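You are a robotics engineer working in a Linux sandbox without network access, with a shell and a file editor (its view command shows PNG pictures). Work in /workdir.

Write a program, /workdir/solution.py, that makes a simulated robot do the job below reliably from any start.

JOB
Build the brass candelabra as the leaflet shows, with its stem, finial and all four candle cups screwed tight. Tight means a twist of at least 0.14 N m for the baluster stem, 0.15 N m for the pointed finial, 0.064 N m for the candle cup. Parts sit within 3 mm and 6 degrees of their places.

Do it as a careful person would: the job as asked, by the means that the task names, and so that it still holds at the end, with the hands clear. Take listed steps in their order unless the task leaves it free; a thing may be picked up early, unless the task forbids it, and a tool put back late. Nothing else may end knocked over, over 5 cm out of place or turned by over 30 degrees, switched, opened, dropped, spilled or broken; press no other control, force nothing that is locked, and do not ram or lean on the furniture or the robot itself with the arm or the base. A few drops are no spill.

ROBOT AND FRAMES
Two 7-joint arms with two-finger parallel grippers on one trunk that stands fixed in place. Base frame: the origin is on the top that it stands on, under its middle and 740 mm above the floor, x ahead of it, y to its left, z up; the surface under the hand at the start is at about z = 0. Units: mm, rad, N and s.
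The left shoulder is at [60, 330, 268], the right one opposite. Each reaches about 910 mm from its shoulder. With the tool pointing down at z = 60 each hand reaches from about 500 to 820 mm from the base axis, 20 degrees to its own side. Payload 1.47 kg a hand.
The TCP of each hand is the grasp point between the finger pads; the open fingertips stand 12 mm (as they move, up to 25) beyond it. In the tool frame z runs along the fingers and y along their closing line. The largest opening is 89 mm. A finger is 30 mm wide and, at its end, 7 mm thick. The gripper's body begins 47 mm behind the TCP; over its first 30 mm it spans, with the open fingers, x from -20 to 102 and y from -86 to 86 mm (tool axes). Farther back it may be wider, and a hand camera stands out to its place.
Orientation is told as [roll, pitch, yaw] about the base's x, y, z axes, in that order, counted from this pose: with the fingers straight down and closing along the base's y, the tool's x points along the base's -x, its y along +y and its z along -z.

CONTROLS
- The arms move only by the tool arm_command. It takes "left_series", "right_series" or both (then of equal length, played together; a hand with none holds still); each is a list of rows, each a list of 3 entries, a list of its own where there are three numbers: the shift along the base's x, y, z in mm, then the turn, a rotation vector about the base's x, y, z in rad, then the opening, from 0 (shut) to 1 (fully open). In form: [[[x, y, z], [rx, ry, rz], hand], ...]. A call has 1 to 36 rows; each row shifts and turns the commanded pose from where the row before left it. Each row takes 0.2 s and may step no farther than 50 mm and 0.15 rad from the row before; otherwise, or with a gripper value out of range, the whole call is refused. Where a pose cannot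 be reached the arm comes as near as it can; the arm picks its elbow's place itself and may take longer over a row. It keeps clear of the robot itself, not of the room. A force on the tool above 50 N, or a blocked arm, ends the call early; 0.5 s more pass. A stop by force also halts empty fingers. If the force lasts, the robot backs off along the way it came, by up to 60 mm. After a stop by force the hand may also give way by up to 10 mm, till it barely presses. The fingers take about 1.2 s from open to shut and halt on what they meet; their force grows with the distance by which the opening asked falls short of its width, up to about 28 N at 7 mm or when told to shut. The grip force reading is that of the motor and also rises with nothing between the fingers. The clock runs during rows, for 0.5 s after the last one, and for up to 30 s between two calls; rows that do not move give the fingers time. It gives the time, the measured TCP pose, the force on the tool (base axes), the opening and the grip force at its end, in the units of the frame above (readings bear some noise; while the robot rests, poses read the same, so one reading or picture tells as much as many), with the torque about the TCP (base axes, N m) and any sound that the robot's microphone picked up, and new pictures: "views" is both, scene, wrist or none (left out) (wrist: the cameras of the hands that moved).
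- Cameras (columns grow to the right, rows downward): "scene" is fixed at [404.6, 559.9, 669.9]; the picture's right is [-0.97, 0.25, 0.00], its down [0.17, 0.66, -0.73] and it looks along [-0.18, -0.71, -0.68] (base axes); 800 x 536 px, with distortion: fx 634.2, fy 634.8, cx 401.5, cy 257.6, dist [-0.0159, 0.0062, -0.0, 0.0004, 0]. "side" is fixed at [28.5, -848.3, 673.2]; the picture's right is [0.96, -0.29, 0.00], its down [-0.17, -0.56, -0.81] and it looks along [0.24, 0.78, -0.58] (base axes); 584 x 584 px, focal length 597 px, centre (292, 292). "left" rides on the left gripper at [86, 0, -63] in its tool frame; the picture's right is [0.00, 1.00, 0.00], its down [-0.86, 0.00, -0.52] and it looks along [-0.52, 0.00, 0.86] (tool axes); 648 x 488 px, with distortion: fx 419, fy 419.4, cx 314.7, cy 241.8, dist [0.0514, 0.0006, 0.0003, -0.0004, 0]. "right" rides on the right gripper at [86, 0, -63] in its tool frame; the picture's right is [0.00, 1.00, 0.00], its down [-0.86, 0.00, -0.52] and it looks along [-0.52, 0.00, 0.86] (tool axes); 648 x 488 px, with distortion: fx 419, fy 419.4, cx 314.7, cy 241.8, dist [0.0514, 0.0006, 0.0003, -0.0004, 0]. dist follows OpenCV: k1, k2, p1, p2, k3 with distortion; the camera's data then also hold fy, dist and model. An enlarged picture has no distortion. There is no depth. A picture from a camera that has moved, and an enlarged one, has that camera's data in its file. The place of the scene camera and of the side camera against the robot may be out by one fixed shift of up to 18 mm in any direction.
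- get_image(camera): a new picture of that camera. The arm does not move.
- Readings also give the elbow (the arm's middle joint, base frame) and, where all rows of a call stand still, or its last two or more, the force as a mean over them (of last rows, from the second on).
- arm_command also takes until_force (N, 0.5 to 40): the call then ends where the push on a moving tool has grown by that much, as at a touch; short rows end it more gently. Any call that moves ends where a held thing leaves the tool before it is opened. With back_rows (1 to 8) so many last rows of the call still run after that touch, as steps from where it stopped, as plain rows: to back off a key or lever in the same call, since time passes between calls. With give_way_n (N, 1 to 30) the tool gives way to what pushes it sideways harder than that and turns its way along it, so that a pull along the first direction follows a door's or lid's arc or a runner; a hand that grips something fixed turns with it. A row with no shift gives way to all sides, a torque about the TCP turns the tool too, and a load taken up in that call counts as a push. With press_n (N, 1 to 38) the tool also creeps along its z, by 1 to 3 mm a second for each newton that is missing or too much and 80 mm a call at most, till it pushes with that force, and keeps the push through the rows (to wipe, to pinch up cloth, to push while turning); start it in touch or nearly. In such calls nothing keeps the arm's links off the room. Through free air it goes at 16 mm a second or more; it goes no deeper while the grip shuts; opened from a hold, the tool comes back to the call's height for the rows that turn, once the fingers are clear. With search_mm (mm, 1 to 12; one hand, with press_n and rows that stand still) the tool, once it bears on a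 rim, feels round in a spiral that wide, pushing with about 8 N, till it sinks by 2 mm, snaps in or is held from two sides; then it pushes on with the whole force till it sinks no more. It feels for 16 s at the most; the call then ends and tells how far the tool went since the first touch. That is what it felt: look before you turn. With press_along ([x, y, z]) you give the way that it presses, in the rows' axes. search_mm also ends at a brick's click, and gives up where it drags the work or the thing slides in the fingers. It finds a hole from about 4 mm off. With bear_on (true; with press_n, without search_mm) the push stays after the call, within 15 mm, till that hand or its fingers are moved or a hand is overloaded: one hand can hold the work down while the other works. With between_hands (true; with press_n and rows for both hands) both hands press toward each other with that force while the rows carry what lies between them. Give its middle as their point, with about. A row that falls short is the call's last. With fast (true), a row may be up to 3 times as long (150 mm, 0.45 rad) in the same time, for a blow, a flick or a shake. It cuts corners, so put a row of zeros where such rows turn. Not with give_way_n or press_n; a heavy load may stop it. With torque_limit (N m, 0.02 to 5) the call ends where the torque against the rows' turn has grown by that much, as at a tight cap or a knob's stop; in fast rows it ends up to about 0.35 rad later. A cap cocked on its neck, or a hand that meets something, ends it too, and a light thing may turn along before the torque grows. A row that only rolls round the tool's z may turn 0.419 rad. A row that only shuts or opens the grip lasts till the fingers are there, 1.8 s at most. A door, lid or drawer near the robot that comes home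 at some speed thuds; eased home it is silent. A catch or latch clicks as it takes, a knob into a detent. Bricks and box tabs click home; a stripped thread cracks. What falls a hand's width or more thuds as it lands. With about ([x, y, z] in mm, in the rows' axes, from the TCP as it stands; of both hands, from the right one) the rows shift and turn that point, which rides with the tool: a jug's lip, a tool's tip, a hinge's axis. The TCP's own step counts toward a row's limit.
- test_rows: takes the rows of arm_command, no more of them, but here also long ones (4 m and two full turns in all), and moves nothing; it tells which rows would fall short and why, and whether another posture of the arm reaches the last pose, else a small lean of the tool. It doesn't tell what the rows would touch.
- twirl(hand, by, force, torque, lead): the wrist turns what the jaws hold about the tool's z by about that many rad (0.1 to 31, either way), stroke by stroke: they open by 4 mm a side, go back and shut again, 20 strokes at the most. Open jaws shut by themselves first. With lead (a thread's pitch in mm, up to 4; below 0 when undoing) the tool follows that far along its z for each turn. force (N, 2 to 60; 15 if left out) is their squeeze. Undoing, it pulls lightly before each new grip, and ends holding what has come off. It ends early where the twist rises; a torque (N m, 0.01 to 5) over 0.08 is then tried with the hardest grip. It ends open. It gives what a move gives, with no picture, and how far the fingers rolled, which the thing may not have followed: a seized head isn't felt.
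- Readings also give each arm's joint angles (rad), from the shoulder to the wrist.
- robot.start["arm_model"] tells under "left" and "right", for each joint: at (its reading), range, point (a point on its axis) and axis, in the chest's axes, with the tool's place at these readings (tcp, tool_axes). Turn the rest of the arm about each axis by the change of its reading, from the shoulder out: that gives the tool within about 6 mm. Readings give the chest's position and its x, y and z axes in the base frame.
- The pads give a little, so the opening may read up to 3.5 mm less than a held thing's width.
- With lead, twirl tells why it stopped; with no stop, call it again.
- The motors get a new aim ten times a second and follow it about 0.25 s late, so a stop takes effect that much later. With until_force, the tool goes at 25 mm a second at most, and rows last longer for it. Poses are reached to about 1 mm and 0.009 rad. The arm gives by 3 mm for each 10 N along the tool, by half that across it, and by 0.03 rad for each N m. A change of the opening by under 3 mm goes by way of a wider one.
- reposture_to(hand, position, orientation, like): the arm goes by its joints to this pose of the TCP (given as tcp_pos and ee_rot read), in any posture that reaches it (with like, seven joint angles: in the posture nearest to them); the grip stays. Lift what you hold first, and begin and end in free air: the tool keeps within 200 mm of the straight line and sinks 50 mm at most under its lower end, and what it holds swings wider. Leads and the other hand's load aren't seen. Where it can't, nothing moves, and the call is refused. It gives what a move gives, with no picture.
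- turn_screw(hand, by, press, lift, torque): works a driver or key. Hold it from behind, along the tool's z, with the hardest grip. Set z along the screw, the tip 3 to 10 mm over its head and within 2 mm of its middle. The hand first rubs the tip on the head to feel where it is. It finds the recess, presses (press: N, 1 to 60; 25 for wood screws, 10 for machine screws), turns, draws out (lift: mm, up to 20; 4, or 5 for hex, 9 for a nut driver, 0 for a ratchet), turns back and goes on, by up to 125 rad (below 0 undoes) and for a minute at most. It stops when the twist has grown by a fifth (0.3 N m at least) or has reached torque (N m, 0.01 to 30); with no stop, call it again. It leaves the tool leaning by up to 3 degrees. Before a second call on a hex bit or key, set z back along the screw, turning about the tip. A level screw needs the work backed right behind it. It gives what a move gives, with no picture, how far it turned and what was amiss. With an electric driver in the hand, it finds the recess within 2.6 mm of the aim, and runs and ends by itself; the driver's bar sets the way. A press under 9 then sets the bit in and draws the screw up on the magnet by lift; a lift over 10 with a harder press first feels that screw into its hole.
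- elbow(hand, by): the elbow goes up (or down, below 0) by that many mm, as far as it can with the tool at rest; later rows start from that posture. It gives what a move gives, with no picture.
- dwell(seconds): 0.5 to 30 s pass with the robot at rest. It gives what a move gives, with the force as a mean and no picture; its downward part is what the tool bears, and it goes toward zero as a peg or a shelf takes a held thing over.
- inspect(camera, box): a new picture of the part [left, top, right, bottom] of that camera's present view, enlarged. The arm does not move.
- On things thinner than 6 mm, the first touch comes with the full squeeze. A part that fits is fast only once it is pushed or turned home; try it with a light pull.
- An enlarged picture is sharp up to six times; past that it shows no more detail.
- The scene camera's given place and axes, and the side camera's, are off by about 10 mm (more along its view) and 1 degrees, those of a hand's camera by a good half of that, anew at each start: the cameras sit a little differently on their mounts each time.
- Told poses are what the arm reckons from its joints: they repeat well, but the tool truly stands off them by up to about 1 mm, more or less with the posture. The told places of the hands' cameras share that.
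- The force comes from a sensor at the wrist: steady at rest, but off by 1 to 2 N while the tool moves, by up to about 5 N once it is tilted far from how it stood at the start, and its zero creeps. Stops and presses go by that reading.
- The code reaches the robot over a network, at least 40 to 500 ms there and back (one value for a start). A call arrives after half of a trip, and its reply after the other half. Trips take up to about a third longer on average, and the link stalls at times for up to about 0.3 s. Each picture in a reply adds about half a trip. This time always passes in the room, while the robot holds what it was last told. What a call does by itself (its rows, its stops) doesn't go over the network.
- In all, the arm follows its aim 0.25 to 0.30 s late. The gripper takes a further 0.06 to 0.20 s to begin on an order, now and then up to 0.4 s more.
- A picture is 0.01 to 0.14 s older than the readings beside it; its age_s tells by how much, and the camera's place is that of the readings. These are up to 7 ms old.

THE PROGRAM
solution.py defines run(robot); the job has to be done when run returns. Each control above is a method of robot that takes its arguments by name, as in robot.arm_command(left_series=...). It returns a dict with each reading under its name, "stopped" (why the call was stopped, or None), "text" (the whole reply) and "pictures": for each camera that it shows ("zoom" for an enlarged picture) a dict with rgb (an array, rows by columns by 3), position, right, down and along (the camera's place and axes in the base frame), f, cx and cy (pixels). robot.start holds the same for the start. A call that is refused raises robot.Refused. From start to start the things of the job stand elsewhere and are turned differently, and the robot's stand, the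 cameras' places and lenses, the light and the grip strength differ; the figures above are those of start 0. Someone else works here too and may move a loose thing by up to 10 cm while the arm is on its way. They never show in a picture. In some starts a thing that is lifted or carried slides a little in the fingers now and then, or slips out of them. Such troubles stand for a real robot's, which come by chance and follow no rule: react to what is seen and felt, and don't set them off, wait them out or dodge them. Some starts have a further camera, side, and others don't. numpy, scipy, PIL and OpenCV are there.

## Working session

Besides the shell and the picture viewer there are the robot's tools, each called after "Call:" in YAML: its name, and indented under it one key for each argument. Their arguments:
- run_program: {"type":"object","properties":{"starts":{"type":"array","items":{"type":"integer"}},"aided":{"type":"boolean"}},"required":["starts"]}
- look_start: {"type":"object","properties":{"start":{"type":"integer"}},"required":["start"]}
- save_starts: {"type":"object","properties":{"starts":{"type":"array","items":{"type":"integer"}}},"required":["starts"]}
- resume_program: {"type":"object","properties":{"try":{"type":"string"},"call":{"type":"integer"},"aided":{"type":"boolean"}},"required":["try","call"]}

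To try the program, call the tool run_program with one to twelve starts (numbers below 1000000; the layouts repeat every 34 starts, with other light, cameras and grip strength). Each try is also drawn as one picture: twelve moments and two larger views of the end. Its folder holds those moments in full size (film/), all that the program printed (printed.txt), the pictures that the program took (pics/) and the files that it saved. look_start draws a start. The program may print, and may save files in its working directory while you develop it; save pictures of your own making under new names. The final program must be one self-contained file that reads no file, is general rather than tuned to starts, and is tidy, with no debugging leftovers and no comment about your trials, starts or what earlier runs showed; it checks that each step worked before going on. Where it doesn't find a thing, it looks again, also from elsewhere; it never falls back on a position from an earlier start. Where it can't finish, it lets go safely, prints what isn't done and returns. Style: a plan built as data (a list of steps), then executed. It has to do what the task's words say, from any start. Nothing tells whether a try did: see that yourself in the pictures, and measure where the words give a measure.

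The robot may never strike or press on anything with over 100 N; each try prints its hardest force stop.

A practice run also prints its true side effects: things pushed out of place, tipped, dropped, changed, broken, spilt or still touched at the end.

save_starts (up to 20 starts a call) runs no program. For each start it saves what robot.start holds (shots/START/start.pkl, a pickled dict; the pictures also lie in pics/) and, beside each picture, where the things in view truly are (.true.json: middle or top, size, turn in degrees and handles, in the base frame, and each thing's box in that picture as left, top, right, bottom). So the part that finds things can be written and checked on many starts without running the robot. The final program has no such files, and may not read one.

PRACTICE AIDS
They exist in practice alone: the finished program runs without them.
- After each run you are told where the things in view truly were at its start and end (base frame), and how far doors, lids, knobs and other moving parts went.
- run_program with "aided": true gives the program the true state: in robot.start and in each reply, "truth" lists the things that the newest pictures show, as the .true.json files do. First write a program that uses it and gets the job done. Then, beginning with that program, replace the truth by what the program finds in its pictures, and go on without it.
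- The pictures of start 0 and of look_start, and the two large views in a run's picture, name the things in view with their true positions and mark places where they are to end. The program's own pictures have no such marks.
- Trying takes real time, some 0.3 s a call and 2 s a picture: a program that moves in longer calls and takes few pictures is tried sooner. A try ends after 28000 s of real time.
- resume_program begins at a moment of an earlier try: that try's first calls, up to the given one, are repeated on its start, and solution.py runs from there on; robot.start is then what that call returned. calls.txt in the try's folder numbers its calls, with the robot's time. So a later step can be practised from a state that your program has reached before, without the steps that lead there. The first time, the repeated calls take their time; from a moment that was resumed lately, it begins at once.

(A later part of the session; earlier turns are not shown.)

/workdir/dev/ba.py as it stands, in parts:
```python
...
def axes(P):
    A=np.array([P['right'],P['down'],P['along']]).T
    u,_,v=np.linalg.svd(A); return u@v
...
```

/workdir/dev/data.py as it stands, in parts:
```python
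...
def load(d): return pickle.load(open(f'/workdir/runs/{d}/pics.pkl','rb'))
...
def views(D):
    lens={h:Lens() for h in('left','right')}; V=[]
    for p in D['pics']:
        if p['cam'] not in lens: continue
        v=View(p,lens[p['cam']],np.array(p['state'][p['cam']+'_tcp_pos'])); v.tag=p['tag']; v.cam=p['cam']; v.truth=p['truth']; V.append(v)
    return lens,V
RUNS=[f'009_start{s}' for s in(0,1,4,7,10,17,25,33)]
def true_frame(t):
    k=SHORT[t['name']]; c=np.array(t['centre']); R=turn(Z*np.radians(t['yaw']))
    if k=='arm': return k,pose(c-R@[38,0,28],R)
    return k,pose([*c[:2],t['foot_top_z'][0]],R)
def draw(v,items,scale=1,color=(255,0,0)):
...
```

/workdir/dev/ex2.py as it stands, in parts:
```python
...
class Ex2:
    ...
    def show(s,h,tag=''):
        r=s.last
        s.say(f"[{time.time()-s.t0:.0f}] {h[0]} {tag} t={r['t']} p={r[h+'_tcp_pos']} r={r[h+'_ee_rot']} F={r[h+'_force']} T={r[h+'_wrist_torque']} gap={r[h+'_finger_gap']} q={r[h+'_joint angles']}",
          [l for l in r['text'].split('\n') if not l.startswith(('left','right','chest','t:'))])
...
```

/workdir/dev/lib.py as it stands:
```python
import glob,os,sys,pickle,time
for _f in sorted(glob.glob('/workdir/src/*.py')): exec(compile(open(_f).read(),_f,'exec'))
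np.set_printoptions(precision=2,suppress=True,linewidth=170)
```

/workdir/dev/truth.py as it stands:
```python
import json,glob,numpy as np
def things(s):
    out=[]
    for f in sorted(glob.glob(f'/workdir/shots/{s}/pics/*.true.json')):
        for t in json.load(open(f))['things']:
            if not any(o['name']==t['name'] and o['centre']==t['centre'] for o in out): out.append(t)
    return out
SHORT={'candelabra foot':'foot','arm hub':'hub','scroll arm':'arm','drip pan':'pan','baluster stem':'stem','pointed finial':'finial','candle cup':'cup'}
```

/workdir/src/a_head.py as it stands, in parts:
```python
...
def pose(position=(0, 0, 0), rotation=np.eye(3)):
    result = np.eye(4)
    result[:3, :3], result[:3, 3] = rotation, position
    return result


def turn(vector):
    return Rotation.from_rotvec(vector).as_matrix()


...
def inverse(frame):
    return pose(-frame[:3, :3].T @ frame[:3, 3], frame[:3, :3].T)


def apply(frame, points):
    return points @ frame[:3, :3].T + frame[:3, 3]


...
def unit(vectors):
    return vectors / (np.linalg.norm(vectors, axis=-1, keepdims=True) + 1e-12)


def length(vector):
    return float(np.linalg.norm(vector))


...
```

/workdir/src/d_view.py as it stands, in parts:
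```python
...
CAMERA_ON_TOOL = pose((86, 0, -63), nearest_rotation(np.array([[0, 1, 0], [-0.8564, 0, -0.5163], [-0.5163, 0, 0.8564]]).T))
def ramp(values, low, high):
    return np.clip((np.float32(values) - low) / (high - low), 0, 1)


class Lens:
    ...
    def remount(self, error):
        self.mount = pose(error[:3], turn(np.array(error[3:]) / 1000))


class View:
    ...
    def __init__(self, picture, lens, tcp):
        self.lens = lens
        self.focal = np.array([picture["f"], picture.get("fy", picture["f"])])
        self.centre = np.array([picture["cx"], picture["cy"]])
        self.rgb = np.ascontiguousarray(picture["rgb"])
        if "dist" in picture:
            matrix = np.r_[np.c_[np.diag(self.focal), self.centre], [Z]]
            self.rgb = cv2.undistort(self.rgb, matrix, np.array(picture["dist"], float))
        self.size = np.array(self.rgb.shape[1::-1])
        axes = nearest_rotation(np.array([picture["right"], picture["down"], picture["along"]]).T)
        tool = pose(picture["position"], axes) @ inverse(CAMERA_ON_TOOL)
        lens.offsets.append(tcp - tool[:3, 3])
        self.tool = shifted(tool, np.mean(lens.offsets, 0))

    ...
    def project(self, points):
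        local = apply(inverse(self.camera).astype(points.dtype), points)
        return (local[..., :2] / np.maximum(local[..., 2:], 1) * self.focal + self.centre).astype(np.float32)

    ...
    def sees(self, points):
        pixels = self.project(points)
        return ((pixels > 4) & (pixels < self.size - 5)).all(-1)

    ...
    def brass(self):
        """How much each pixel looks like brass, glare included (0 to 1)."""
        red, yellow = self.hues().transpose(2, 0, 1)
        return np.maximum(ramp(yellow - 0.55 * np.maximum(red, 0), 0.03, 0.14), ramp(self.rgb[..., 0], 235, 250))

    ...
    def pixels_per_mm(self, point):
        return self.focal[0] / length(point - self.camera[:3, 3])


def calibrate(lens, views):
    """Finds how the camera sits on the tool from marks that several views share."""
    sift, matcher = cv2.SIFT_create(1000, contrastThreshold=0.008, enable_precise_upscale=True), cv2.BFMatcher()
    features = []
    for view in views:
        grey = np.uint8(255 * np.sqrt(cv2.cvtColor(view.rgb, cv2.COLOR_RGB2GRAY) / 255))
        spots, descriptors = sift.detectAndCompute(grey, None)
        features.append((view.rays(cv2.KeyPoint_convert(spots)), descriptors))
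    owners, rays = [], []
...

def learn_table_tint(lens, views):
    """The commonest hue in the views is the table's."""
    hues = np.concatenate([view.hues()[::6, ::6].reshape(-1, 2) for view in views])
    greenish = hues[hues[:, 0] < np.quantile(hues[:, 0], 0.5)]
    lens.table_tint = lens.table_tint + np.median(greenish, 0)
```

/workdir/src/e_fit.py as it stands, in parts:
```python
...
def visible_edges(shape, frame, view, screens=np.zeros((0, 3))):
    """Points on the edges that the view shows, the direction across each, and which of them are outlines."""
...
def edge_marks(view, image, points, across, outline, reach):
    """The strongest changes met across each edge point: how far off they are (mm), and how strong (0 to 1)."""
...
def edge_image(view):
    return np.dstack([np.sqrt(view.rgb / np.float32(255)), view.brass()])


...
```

View /workdir/view/a.png

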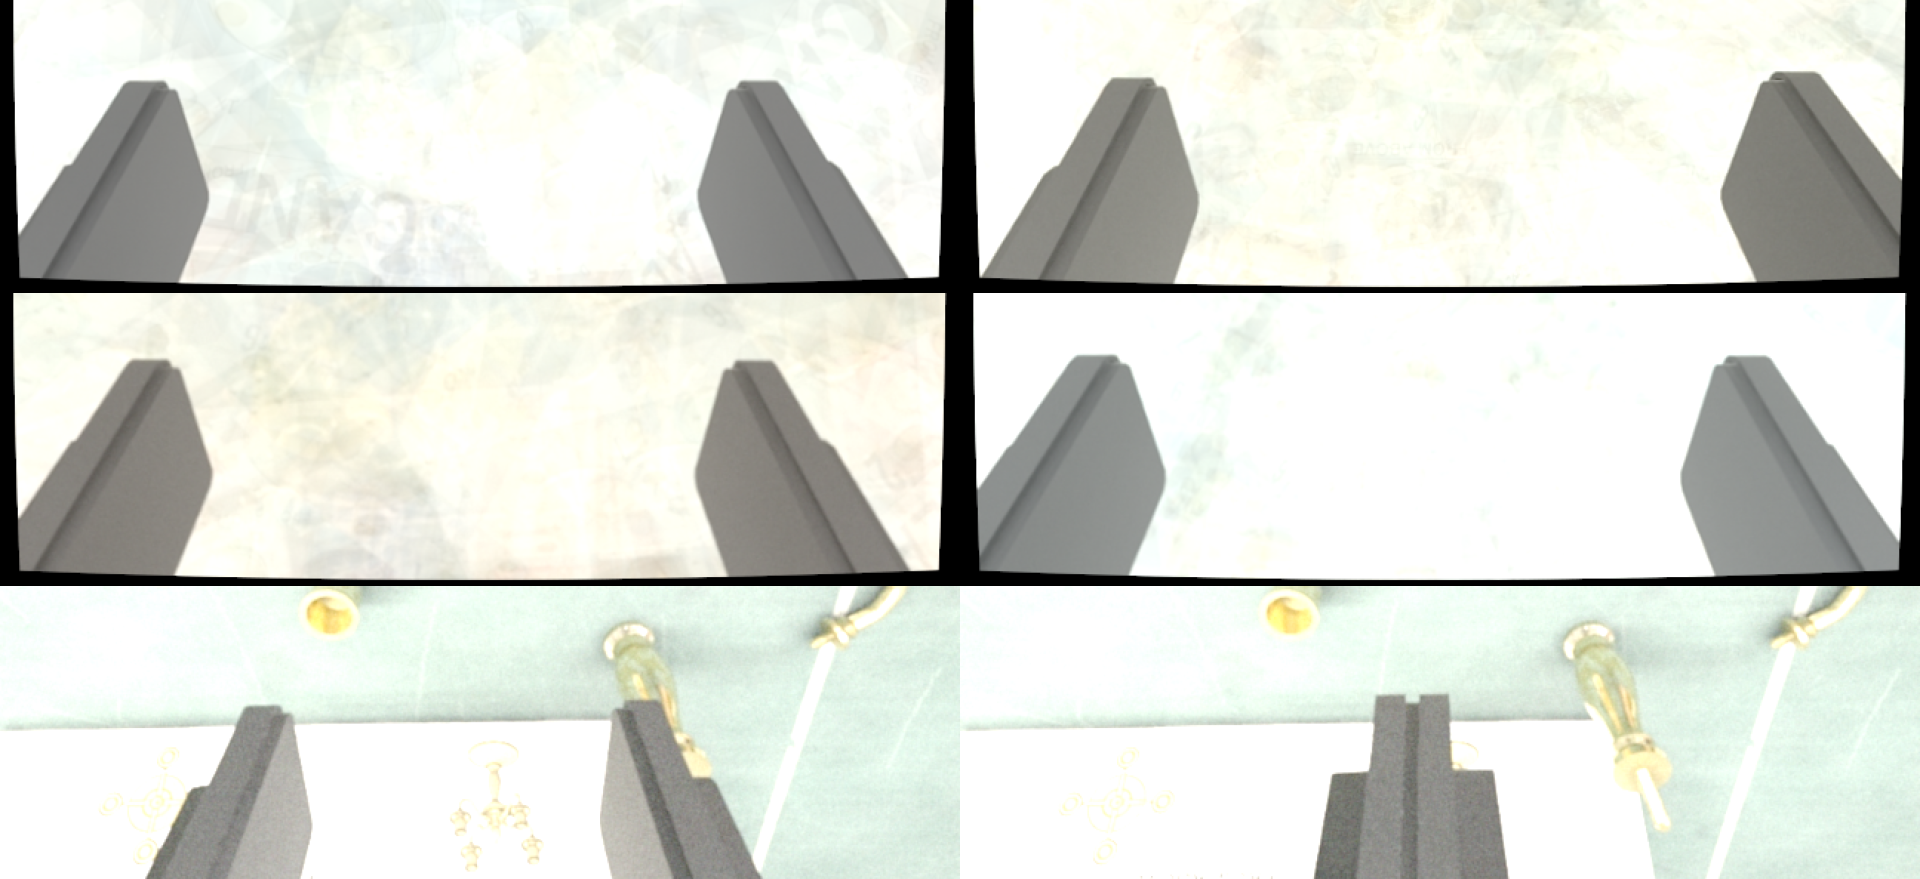

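```bash
cd /workdir; python - <<'E'
s=open('/workdir/src/d_view.py').read()
s=s.replace('''            self.rgb = cv2.undistort(self.rgb, matrix, np.array(picture["dist"], float))
''','''            maps = cv2.initUndistortRectifyMap(matrix, np.array(picture["dist"], float), None, matrix,
                                               self.rgb.shape[1::-1], cv2.CV_32FC1)
            self.rgb = cv2.remap(self.rgb, *maps, cv2.INTER_LINEAR, borderMode=cv2.BORDER_REPLICATE)
''')
s=s.replace("(pixels > 4) & (pixels < self.size - 5)","(pixels > 10) & (pixels < self.size - 11)")
s=s.replace('''        return np.maximum(ramp(yellow - 0.55 * np.maximum(red, 0), 0.03, 0.14), ramp(self.rgb[..., 0], 235, 250))''',
'''        hue = ramp(yellow - 0.55 * np.maximum(red, 0), 0.03, 0.14) * ramp(self.rgb[..., 1], 22, 42)
        return np.maximum(hue, ramp(self.rgb[..., 0], 235, 250))''')
a=s.index('def calibrate'); b=s.index('def learn_table_tint')
s=s[:a]+'''def shared_marks(views):
    """Marks that two views both show: the views' numbers and the two sight lines, in their cameras' axes."""
    sift, matcher = cv2.SIFT_create(1000, contrastThreshold=0.008, enable_precise_upscale=True), cv2.BFMatcher()
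    features = []
    for view in views:
        grey = np.uint8(255 * np.sqrt(cv2.cvtColor(view.rgb, cv2.COLOR_RGB2GRAY) / 255))
        spots, descriptors = sift.detectAndCompute(grey, None)
        features.append((unit(view.rays(cv2.KeyPoint_convert(spots))), descriptors))
    owners, rays = [], []
    for i, j in itertools.combinations(range(len(views)), 2):
        matches = sorted((best.distance / second.distance, best.queryIdx, best.trainIdx)
                         for best, second in matcher.knnMatch(features[i][1], features[j][1], k=2))
        for ratio, first, second in matches[:60]:
            if ratio < 0.75:
                owners.append((i, j))
                rays.append((features[i][0][first], features[j][0][second]))
    return np.array(owners), np.array(rays)


def crossing(views, owners, rays):
    """How far each pair of sight lines miss each other, and the height where they pass."""
    cameras = np.array([view.camera for view in views])[owners]
    origins, lines = cameras[..., :3, 3], (cameras[..., :3, :3] @ rays[..., None])[..., 0]
    base, normal = origins[:, 1] - origins[:, 0], np.cross(lines[:, 0], lines[:, 1])
    reach = (np.cross(base, lines[:, 1]) * normal).sum(1) / (normal ** 2).sum(1)
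    return (base * unit(normal)).sum(1) * 400 / np.maximum(reach, 100), origins[:, 0, 2] + reach * lines[:, 0, 2]


def finger_distance(views):
    """Each pixel's distance from the outline of the fingers (negative on them): they alone are dark in every view."""
    grey = np.mean([np.sqrt(cv2.cvtColor(view.rgb, cv2.COLOR_RGB2GRAY)) for view in views], 0)
    lower = grey[len(grey) * 3 // 4:]
    dark = grey < (np.quantile(lower, 0.15) + np.quantile(lower, 0.8)) / 2
    labels = ndimage.label(ndimage.binary_opening(dark, iterations=2))[0]
    dark = np.isin(labels, 1 + np.argsort(np.bincount(labels.ravel())[1:])[-2:])
    return np.where(dark, 0.5 - ndimage.distance_transform_edt(dark), ndimage.distance_transform_edt(~dark) - 0.5)


'''+s[b:]
open('/workdir/src/d_view.py','w').write(s)
E
cat > dev/calfit.py <<'E'
exec(open('/workdir/dev/data.py').read())
def marks_px(k,F,g,width=1.2):
    out=[]
    for v in g:
        p,a,o=visible_edges(SHAPES[k],F,v); pl,st=edge_marks(v,edge_image(v),p,a,o,width)
        w=st*np.exp(-.5*(pl/.6)**2); i=w.argmax(1); r=np.arange(len(p)); ok=w[r,i]>.3
        p,a,pl=p[ok],a[ok],pl[r,i][ok]; uv=v.project(p+a*pl[:,None]).astype(float); n=unit(v.project(p+a*(pl[:,None]+.5))-uv)
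        out.append((v,p,uv,n/v.pixels_per_mm(F[:3,3])))
    return out
def proj(v,p):
    l=apply(inverse(v.camera),p); return l[:,:2]/l[:,2:]*v.focal+v.centre
OUT=[]
for d in RUNS:
    D=load(d); lens,V=views(D)
    from truth import things
    T=things(int(d.split('start')[1]))
    for h in lens:
        W=[v for v in V if v.cam==h and v.tag=='survey']; learn_table_tint(lens[h],W); O,R=shared_marks(W)
        m,z=crossing(W,O,R); k=(abs(m)<25)&(z>-40)&(z<250); O,R=O[k],R[k]
        def sift(e): lens[h].remount(e); return crossing(W,O,R)[0]
        e=np.zeros(6)
        for sc in(5,1): e=least_squares(lambda e:np.r_[sift(e),.1*e,10*CAMERA_ON_TOOL[2,:3]@e[:3]],e,loss='cauchy',f_scale=sc).x
        G=[]; 
        for v in V:
            if v.tag=='survey' or v.cam!=h: continue
            if not G or G[-1][0].tag!=v.tag or len(G[-1])==4: G.append([])
            G[-1].append(v)
        G=[(min([t for t in T if t['name']==g[0].tag],key=lambda t:length((t['centre']-g[0].tool[:3,3])[:2])),g) for g in G]
        G=[(*true_frame(t),g) for t,g in G if t['tilt']<3 and t['foot_top_z'][0]<1]
        for it in range(3):
            lens[h].remount(e); M=[]; dz=[]
            for k,F,g in G:
                F2,s=fit(SHAPES[k],F,g,(3,3,10 if it==0 else .3,.3,.3,3),reach=(8,5,2,1) if it==0 else (2,1),play=1 if it==0 else .4)
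                if k!='hub': dz.append(F2[2,3]-F[2,3]*(k!='arm'))
                if k!='arm': M.append((marks_px(k,F2,g),F2[2,3]))
            if it==0: e[:3]+=np.median(dz)*CAMERA_ON_TOOL[2,:3]; continue
            def res(x):
                r=[sift(x[:6])*.5]
                for i,(ms,z) in enumerate(M):
                    for v,p,uv,n in ms: r.append(((proj(v,p+[x[6+2*i],x[7+2*i],-z])-uv)*n).sum(1)*1.5)
                return np.concatenate(r)
            x=least_squares(res,np.r_[e,np.zeros(2*len(M))],loss='cauchy',f_scale=.4).x; e=x[:6]
        r=res(x); print(d,h,e,len(O),np.median(abs(r[:len(O)])).round(2)*2,np.median(abs(r[len(O):])).round(2)/1.5,[k for k,_,_ in G],flush=True)
        OUT.append(dict(d=d,h=h,e=e,O=O,R=R,sdf=finger_distance(W).astype(np.float32),gap=D['pics'][5]['state'][h+'_finger_gap']))
pickle.dump(OUT,open('/workdir/dev/cal16.pkl','wb'))
E
python dev/calfit.py
cat > /tmp/t.py <<'E'
exec(open('/workdir/dev/data.py').read())
OUT=pickle.load(open('/workdir/dev/cal16.pkl','rb'))
def lines(f):
    x0,y0,z0,x1,y1,z1=f; t=np.linspace(0,1,12)[:,None]; L=[]
    for a,b in(((12,y0,z0),(-11,y0,z0)),((-x0,y0,7),(-x0,y0,-4)),((x1,47.5,z1),(x1,50,z1)),((x1,y1,10),(x1,y1,3))): L.append(a+t*(np.array(b)-a))
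    L=np.array(L); return np.array([L,L*[1,-1,1]])
def res(f,o,e=None):
    e=o['e'] if e is None else e
    l=apply(inverse(CAMERA_ON_TOOL@pose(e[:3],turn(e[3:]/1000))),lines(f)); uv=l[...,:2]/l[...,2:]*[419,419.4]+[314.7,241.8]
    return ndimage.map_coordinates(o['sdf'],[uv[...,1],uv[...,0]],order=1,mode='nearest')
f0=np.array([15,44.5,11,16,52,12.])
for o in OUT: 
    P=load(o['d'])['pics']; p=[p for p in P if p['cam']==o['h']][0]; o['K']=(p['f'],p['fy'],p['cx'],p['cy'])
def res(f,o,e=None):
    e=o['e'] if e is None else e
    l=apply(inverse(CAMERA_ON_TOOL@pose(e[:3],turn(e[3:]/1000))),lines(f)); uv=l[...,:2]/l[...,2:]*o['K'][:2]+o['K'][2:]
    return ndimage.map_coordinates(o['sdf'],[uv[...,1],uv[...,0]],order=1,mode='nearest')
f=least_squares(lambda f:np.r_[np.concatenate([res(f,o).ravel() for o in OUT]),(f-f0)*[.1,3,.1,3,.1,.1]],f0,loss='soft_l1').x; print(f)
for o in OUT:
    r=res(f,o); t=least_squares(lambda t:res(f,o,o['e']+np.r_[t,0,0,0]).ravel(),np.zeros(3)); print(o['gap'],np.round(o['K']),r.mean(2).ravel(),t.x,t.fun.std().round(2))
E
python /tmp/t.py
```

```text
009_start0 left [ 0.97 -0.44  1.85 10.47 11.18 -2.79] 2094 0.52 0.17333333333333334 ['foot', 'stem', 'finial']
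009_start0 right [-6.05  1.39 12.96  3.88  6.31  7.13] 1594 0.68 0.14666666666666667 ['hub', 'cup']
009_start1 left [  2.85   9.87 -15.36   2.57  -2.11  -2.57] 1921 0.48 nan ['arm']
009_start1 right [ 1.37  3.13  8.93  3.32 -5.69  1.23] 1976 0.68 0.22 ['foot', 'hub', 'stem', 'finial']
009_start4 left [ 1.29 -8.12 12.99 11.17  8.67 -0.37] 2112 0.48 0.22 ['foot', 'stem', 'finial']
009_start4 right [ 2.78  6.2   1.02 13.04 -2.31 -3.37] 1845 0.66 0.12666666666666668 ['hub', 'cup']
009_start7 left [-2.02  2.63 -2.51 -3.81 -3.53 -2.16] 1865 0.46 0.2866666666666667 ['stem', 'cup']
009_start7 right [ 3.19 -0.35 -9.89  5.14  1.07 -2.42] 1938 0.56 0.16 ['foot', 'hub', 'arm']
009_start10 left [ 2.   -5.63  0.07  1.87  6.17 -4.81] 1862 0.72 0.20666666666666667 ['hub', 'stem', 'finial', 'cup', 'arm']
numpy/lib/_function_base_impl.py:127: RuntimeWarning: overflow encountered in cast
  'get_virtual_index': lambda n, quantiles: (n - 1) * quantiles,
numpy/lib/_function_base_impl.py:4767: RuntimeWarning: overflow encountered in cast
  indexes_above_bounds = virtual_indexes >= valid_values_count - 1
numpy/lib/_function_base_impl.py:4673: RuntimeWarning: invalid value encountered in multiply
  lerp_interpolation = asanyarray(add(a, diff_b_a * t, out=out))
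numpy/lib/_function_base_impl.py:4674: RuntimeWarning: invalid value encountered in scalar multiply
  subtract(b, diff_b_a * (1 - t), out=lerp_interpolation, where=t >= 0.5,
numpy/_core/fromnumeric.py:3860: RuntimeWarning: Mean of empty slice.
  return _methods._mean(a, axis=axis, dtype=dtype,
numpy/_core/_methods.py:144: RuntimeWarning: invalid value encountered in scalar divide
  ret = ret.dtype.type(ret / rcount)
Traceback (most recent call last):
  File "/workdir/dev/calfit.py", line 42, in <module>
    x=least_squares(res,np.r_[e,np.zeros(2*len(M))],loss='cauchy',f_scale=.4).x; e=x[:6]
      ~~~~~~~~~~~~~^^^^^^^^^^^^^^^^^^^^^^^^^^^^^^^^^^^^^^^^^^^^^^^^^^^^^^^^^^
ValueError: Initial guess is outside of provided bounds
Traceback (most recent call last):
  File "/tmp/t.py", line 2, in <module>
    OUT=pickle.load(open('/workdir/dev/cal16.pkl','rb'))
                    ~~~~^^^^^^^^^^^^^^^^^^^^^^^^^^^^^^^
FileNotFoundError: [Errno 2] No such file or directory: '/workdir/dev/cal16.pkl'
```

```bash
cd /workdir; sed -i 's/np.sqrt(cv2.cvtColor(view.rgb, cv2.COLOR_RGB2GRAY)) for/np.sqrt(cv2.cvtColor(view.rgb, cv2.COLOR_RGB2GRAY) \/ 255) for/' src/d_view.py
sed -i "s/^        for it in range(3):/        if not [k for k,_,_ in G if k not in('arm','hub')]: continue\n        for it in range(3):/" dev/calfit.py
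python dev/calfit.py; python /tmp/t.py; cat runs/009_start0/pics/*zoom*.json | head -c 600
```

```text
009_start0 left [ 0.97 -0.44  1.85 10.47 11.18 -2.79] 2094 0.52 0.17333333333333334 ['foot', 'stem', 'finial']
009_start0 right [-6.05  1.39 12.96  3.88  6.31  7.13] 1594 0.68 0.14666666666666667 ['hub', 'cup']
009_start1 right [ 1.37  3.13  8.93  3.32 -5.69  1.23] 1976 0.68 0.22 ['foot', 'hub', 'stem', 'finial']
009_start4 left [ 1.29 -8.12 12.99 11.17  8.67 -0.37] 2112 0.48 0.22 ['foot', 'stem', 'finial']
009_start4 right [ 2.78  6.2   1.02 13.04 -2.31 -3.37] 1845 0.66 0.12666666666666668 ['hub', 'cup']
009_start7 left [-2.02  2.63 -2.51 -3.81 -3.53 -2.16] 1865 0.46 0.2866666666666667 ['stem', 'cup']
009_start7 right [ 3.19 -0.35 -9.89  5.14  1.07 -2.42] 1938 0.56 0.16 ['foot', 'hub', 'arm']
009_start10 left [ 2.   -5.63  0.07  1.87  6.17 -4.81] 1862 0.72 0.20666666666666667 ['hub', 'stem', 'finial', 'cup', 'arm']
009_start17 left [-1.22  0.75  0.77  1.23 10.7  -2.4 ] 1889 0.44 0.13333333333333333 ['foot', 'finial']
009_start17 right [ -4.53   1.62  -1.53  -8.82  -5.15 -10.48] 1959 0.6 0.24666666666666667 ['hub', 'stem', 'cup', 'arm']
009_start25 left [-11.7   -2.     5.53   6.84   0.61  -0.05] 2231 0.38 0.08 ['foot', 'arm']
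009_start25 right [ 0.27 -0.45 15.7   2.11 -8.68 -5.82] 1786 0.7 0.22666666666666668 ['hub', 'stem', 'finial']
009_start33 left [ 0.48 -0.57  7.01 13.64  2.09 -1.35] 1945 0.56 0.17333333333333334 ['foot', 'stem']
009_start33 right [-1.74  3.76 -3.55  6.08  4.11  6.62] 1751 0.78 0.11333333333333334 ['hub', 'finial', 'cup', 'arm']
[12.28 42.86 10.32 15.9  50.44 10.5 ]
88.9 [419. 419. 315. 242.] [ 2.39  1.48  0.91 -2.03  1.64  0.72  0.97 -1.18] [-0.13  0.07  1.21] 0.25
88.9 [419. 419. 315. 242.] [-7.37 -3.52 -1.62  4.04 -4.06 -1.03 -2.48  2.08] [ 0.22  0.21 -2.38] 0.37
88.7 [419. 419. 315. 242.] [ 0.03  0.13  0.16  0.79 -0.07  0.16  0.1  -0.23] [ 0.04 -0.03 -0.03] 0.31
88.7 [419. 419. 315. 242.] [ 1.58 -8.6  -0.01 -1.58  1.77 -9.97  0.68 -1.11] [-0.05 -0.28 -1.04] 5.2
88.7 [419. 419. 315. 242.] [-4.57 -2.12 -0.94  4.18 -3.02 -0.47 -1.61  1.37] [ 0.32  0.19 -2.19] 0.32
88.8 [419. 419. 315. 242.] [ 5.14  2.13  2.54 -2.64  4.45  1.52  2.63 -1.66] [-0.07 -0.16  2.55] 0.32
88.8 [419. 419. 315. 242.] [ 2.08  1.5   0.75 -0.66  1.49  0.47  0.86 -0.58] [-0.12 -0.05  1.1 ] 0.38
89.0 [419. 419. 315. 242.] [-0.77 -1.22  1.05  2.12 -0.23 -0.64  0.35  1.33] [ 0.11 -0.37 -0.65] 0.45
88.8 [419. 419. 315. 242.] [ 1.09  1.96 -2.32 -2.88  1.61  2.44 -2.8  -3.18] [0.07 0.83 1.14] 0.33
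88.8 [419. 419. 315. 242.] [-1.43 -0.34 -0.95  1.16 -0.21  0.57 -0.57  0.45] [ 0.14  0.1  -0.56] 0.36
88.7 [419. 419. 315. 242.] [-1.28  0.07 -3.25 -3.07  2.77  4.   -4.3  -4.61] [0.55 1.05 0.85] 0.59
88.7 [419. 419. 315. 242.] [-3.45 -5.41  1.2   4.58 -2.1  -3.11 -0.02  2.13] [ 0.24 -0.46 -1.77] 1.58
88.8 [419. 419. 315. 242.] [ 1.89  0.99  0.72 -1.44  2.11  1.06  0.64 -1.06] [-0.01  0.08  0.88] 0.52
88.8 [419. 419. 315. 242.] [-5.39 -3.11  0.03  5.03 -2.75 -0.95 -0.92  2.23] [ 0.34 -0.1  -2.67] 0.32
{"position": [165.5, 0.1, 253.6], "right": [0.2911, 0.9567, -0.0002], "down": [0.8194, -0.2492, 0.5161], "along": [0.4937, -0.1504, -0.8566], "f": 755.9, "cx": 315.3, "cy": 378.0, "age_s": 0.046}{"position": [222.0, -107.2, 254.3], "right": [-0.9551, 0.2962, 0.002], "down": [0.2547, 0.8175, 0.5165], "along": [0.1513, 0.4939, -0.8562], "f": 758.0, "cx": 316.2, "cy": 377.6, "age_s": 0.029}{"position": [330.2, -49.9, 253.6], "right": [-0.2927, -0.9562, 0.0029], "down": [-0.8177, 0.2519, 0.5177], "along": [-0.4957, 0.1492, -0.8556], "f": 755.9, "cx": 317.1, "cy": 378.0, "age_s": 0.025}{"position":
```

```bash
cd /workdir; ls; ls src dev runs; wc -l src/*.py dev/*.py; cat src/a_head.py src/b_shapes.py
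```

```text
dev
pics
runs
shots
solution.py
src
start0
view
dev:
__pycache__
ba.py
cal16.pkl
calfit.py
data.py
ex.py
ex2.py
kin0.py
lib.py
mont.py
pk.py
rect.py
sh.sh
truth.py

runs:
003_start0
004_start3
005_start6
006_start3
006_start6
007_start12
007_start6
008_start12
008_start13
008_start46
008_start47
009_start0
009_start1
009_start10
009_start17
009_start25
009_start33
009_start4
009_start7
010_start10

src:
a_head.py
b_shapes.py
c_kin.py
d_view.py
e_fit.py
   80 src/a_head.py
   75 src/b_shapes.py
   72 src/c_kin.py
  119 src/d_view.py
   82 src/e_fit.py
   50 dev/ba.py
   46 dev/calfit.py
   43 dev/data.py
   56 dev/ex.py
   56 dev/ex2.py
   23 dev/kin0.py
    3 dev/lib.py
   14 dev/mont.py
   10 dev/pk.py
   24 dev/rect.py
    8 dev/truth.py
  761 total
"""Builds the brass candelabra: finds its parts with the hand cameras, then follows the leaflet."""
import itertools
from dataclasses import dataclass, field

import cv2
import numpy as np
from scipy import ndimage
from scipy.interpolate import CubicSpline
from scipy.optimize import least_squares
from scipy.spatial import cKDTree
from scipy.spatial.transform import Rotation

cv2.setNumThreads(1)

# ---------------------------------------------------------------- poses (mm, rad; 4 x 4 matrices)

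X, Y, Z = np.eye(3)
TOOL_DOWN = np.diag([-1.0, 1.0, -1.0])


def pose(position=(0, 0, 0), rotation=np.eye(3)):
    result = np.eye(4)
    result[:3, :3], result[:3, 3] = rotation, position
    return result


def turn(vector):
    return Rotation.from_rotvec(vector).as_matrix()


def rotation_vector(matrix):
    return Rotation.from_matrix(matrix).as_rotvec()


def inverse(frame):
    return pose(-frame[:3, :3].T @ frame[:3, 3], frame[:3, :3].T)


def apply(frame, points):
    return points @ frame[:3, :3].T + frame[:3, 3]


def shifted(frame, shift):
    return pose(frame[:3, 3] + shift, frame[:3, :3])


def turned(frame, vector, about):
    rotation = turn(vector)
    return pose(about + rotation @ (frame[:3, 3] - about), rotation @ frame[:3, :3])


def tool_down(position, yaw):
    """The tool pointing down, its camera looking towards the bearing `yaw`."""
    return pose(position, turn(yaw * Z) @ TOOL_DOWN)


def unit(vectors):
    return vectors / (np.linalg.norm(vectors, axis=-1, keepdims=True) + 1e-12)


def length(vector):
    return float(np.linalg.norm(vector))


def bearing(vector):
    return float(np.arctan2(vector[1], vector[0]))


def angle(first, second):
    return float(np.arccos(np.clip(unit(first) @ unit(second), -1, 1)))


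def nearest_rotation(matrix):
    u, _, vt = np.linalg.svd(matrix)
    return u @ vt


def grid(*axes):
    return np.stack(np.meshgrid(*axes, indexing="ij"), -1).astype(np.float32)


# ---------------------------------------------------------------- shapes of the parts

def resample(corners, step):
    """The polyline through the corners, with points at most `step` apart."""
    corners = np.array(corners, float)
    pieces = [np.linspace(a, b, int(np.ceil(length(b - a) / step)), endpoint=False) for a, b in itertools.pairwise(corners)]
    return np.concatenate(pieces + [corners[-1:]])


def lathed(profile, at=(0, 0, 0), square=False):
    """Rings round a vertical axis, from (radius, height) corners listed with the metal on their left."""
    profile = resample(profile, 1.6)
    count = 24 if square else 8 * int(np.clip(profile[:, 0].max() / 2.2, 4, 22))
    around = np.arange(count) * 2 * np.pi / count
    ring = np.c_[np.cos(around), np.sin(around), np.zeros(count)]
    if square:
        ring /= np.abs(ring).max(1, keepdims=True)
    return np.maximum(profile[:, :1, None], 0.01) * ring + profile[:, 1:, None] * Z + at


def bent_tube(path, radius):
    """Rings along a smooth curve through (x, z) corners."""
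    curve = CubicSpline(np.r_[0, np.cumsum(np.linalg.norm(np.diff(path, axis=0), axis=1))], np.insert(path, 1, 0, 1))
    along = np.arange(0, curve.x[-1], 1.5)
    across = np.cross(Y, unit(curve(along, 1)))[:, None]
    around = np.arange(24)[:, None] * 2 * np.pi / 24
    return curve(along)[:, None] + radius * (np.cos(around) * across + np.sin(around) * Y)


class Shape:
    """A surface made of stacks of rings: its facets and the edges between them."""

    def __init__(self, *stacks):
        centres, normals, edges = [], [], []
        for rings in stacks:
            onward = np.roll(rings, -1, 1)
            normal = unit(np.cross(onward[:-1] - rings[1:], onward[1:] - rings[:-1]))
            centres.append((rings[:-1] + rings[1:] + onward[:-1] + onward[1:]).reshape(-1, 3) / 4)
            normals.append(normal.reshape(-1, 3))
            for start, end, *sides in ((rings[1:-1], onward[1:-1], normal[:-1], normal[1:]),
                                       (rings[:-1], rings[1:], normal, np.roll(normal, 1, 1))):
                edges.append(np.stack([(start + end) / 2, end - start, *sides], 2).reshape(-1, 4, 3))
        self.points, self.normals = np.concatenate(centres), np.concatenate(normals)
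        self.edges = np.concatenate(edges)
        self.sharp = (self.edges[:, 2] * self.edges[:, 3]).sum(1) < 0.75
        low, high = self.points.min(0), self.points.max(0)
        self.middle, self.height, self.span = (low + high) / 2, high[2], length(high - low)
        spaced = np.unique((self.points // 4).astype(int), axis=0, return_index=True)[1]
        self.skin, self.skin_normals = self.points[spaced], self.normals[spaced]


HOLE_CIRCLE, ARM_REACH = 19.0, 72.0
QUARTERS = [turn(Z * k * np.pi / 2) for k in range(4)]
SHAPES = {
    "foot": Shape(lathed([(56, 0), (58, 0), (58, 3), (55, 4.5), (45, 9), (35, 14.5), (25, 21), (19, 26.5), (16, 31),
                          (15, 34), (4, 34), (4, 47), (3, 48), (0, 48)])),
    "stem": Shape(lathed([(0, 0), (15, 0), (15, 4.3), (10, 10.5), (10, 16), (11.5, 22.5), (13.5, 29), (14.5, 35), (15, 42),
                          (14.5, 48), (13.5, 55), (12, 62), (10.5, 70), (9, 78), (8, 86.5), (10.5, 90), (11.2, 92),
                          (8.5, 97), (9, 99), (13, 102.5), (13, 106), (3, 106), (3, 133.5), (2, 135), (0, 135)])),
    "hub": Shape(lathed([(3.3, 2), (3.3, 0), (26, 0), (27.5, 1.5), (27.5, 16.5), (26, 18), (3.3, 18), (3.3, 16)]),
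                 *(lathed([(5, 18), (4.3, 18), (4.3, 0), (5, 0)], HOLE_CIRCLE * quarter @ X, square=True)
                   for quarter in QUARTERS)),
    "finial": Shape(lathed([(0, 0), (10, 0), (10, 3.5), (7, 7), (6.7, 18), (7.5, 21), (6, 26), (10, 33), (11.5, 38),
                            (11.5, 44), (10, 50), (5, 56), (1.2, 68), (0, 68)])),
    "arm": Shape(lathed([(0, 0), (3, 0), (4.1, 1.8), (4.1, 17), (6, 17), (6, 32), (0, 32)], square=True),
                 bent_tube([(6, 27.5), (13, 29), (32.5, 19), (41, 9), (46, 5.3), (52, 3.8), (58, 4.4), (64, 8), (69, 14.5),
                            (72, 21.5), (72, 34)], 4.5),
                 lathed([(4.5, 34), (7, 37), (4.5, 40), (10, 43.5), (10, 46.3), (3, 46.3), (3, 57), (2, 58.3), (0, 58.3)],
                        ARM_REACH * X)),
    "pan": Shape(lathed([(3.3, 1), (3.3, 0), (21, 0), (23.5, 8), (23.5, 10), (22, 10), (20, 2), (3.3, 2), (3.3, 1)])),
    "cup": Shape(lathed([(0, 0), (10, 0), (10, 3), (7.5, 6.5), (8, 9), (9.5, 12), (13, 16), (13.5, 22), (13.5, 30),
                         (13.2, 36), (13.9, 39), (13.9, 41.5), (11, 41.5), (11, 20), (0, 20)])),
}
```

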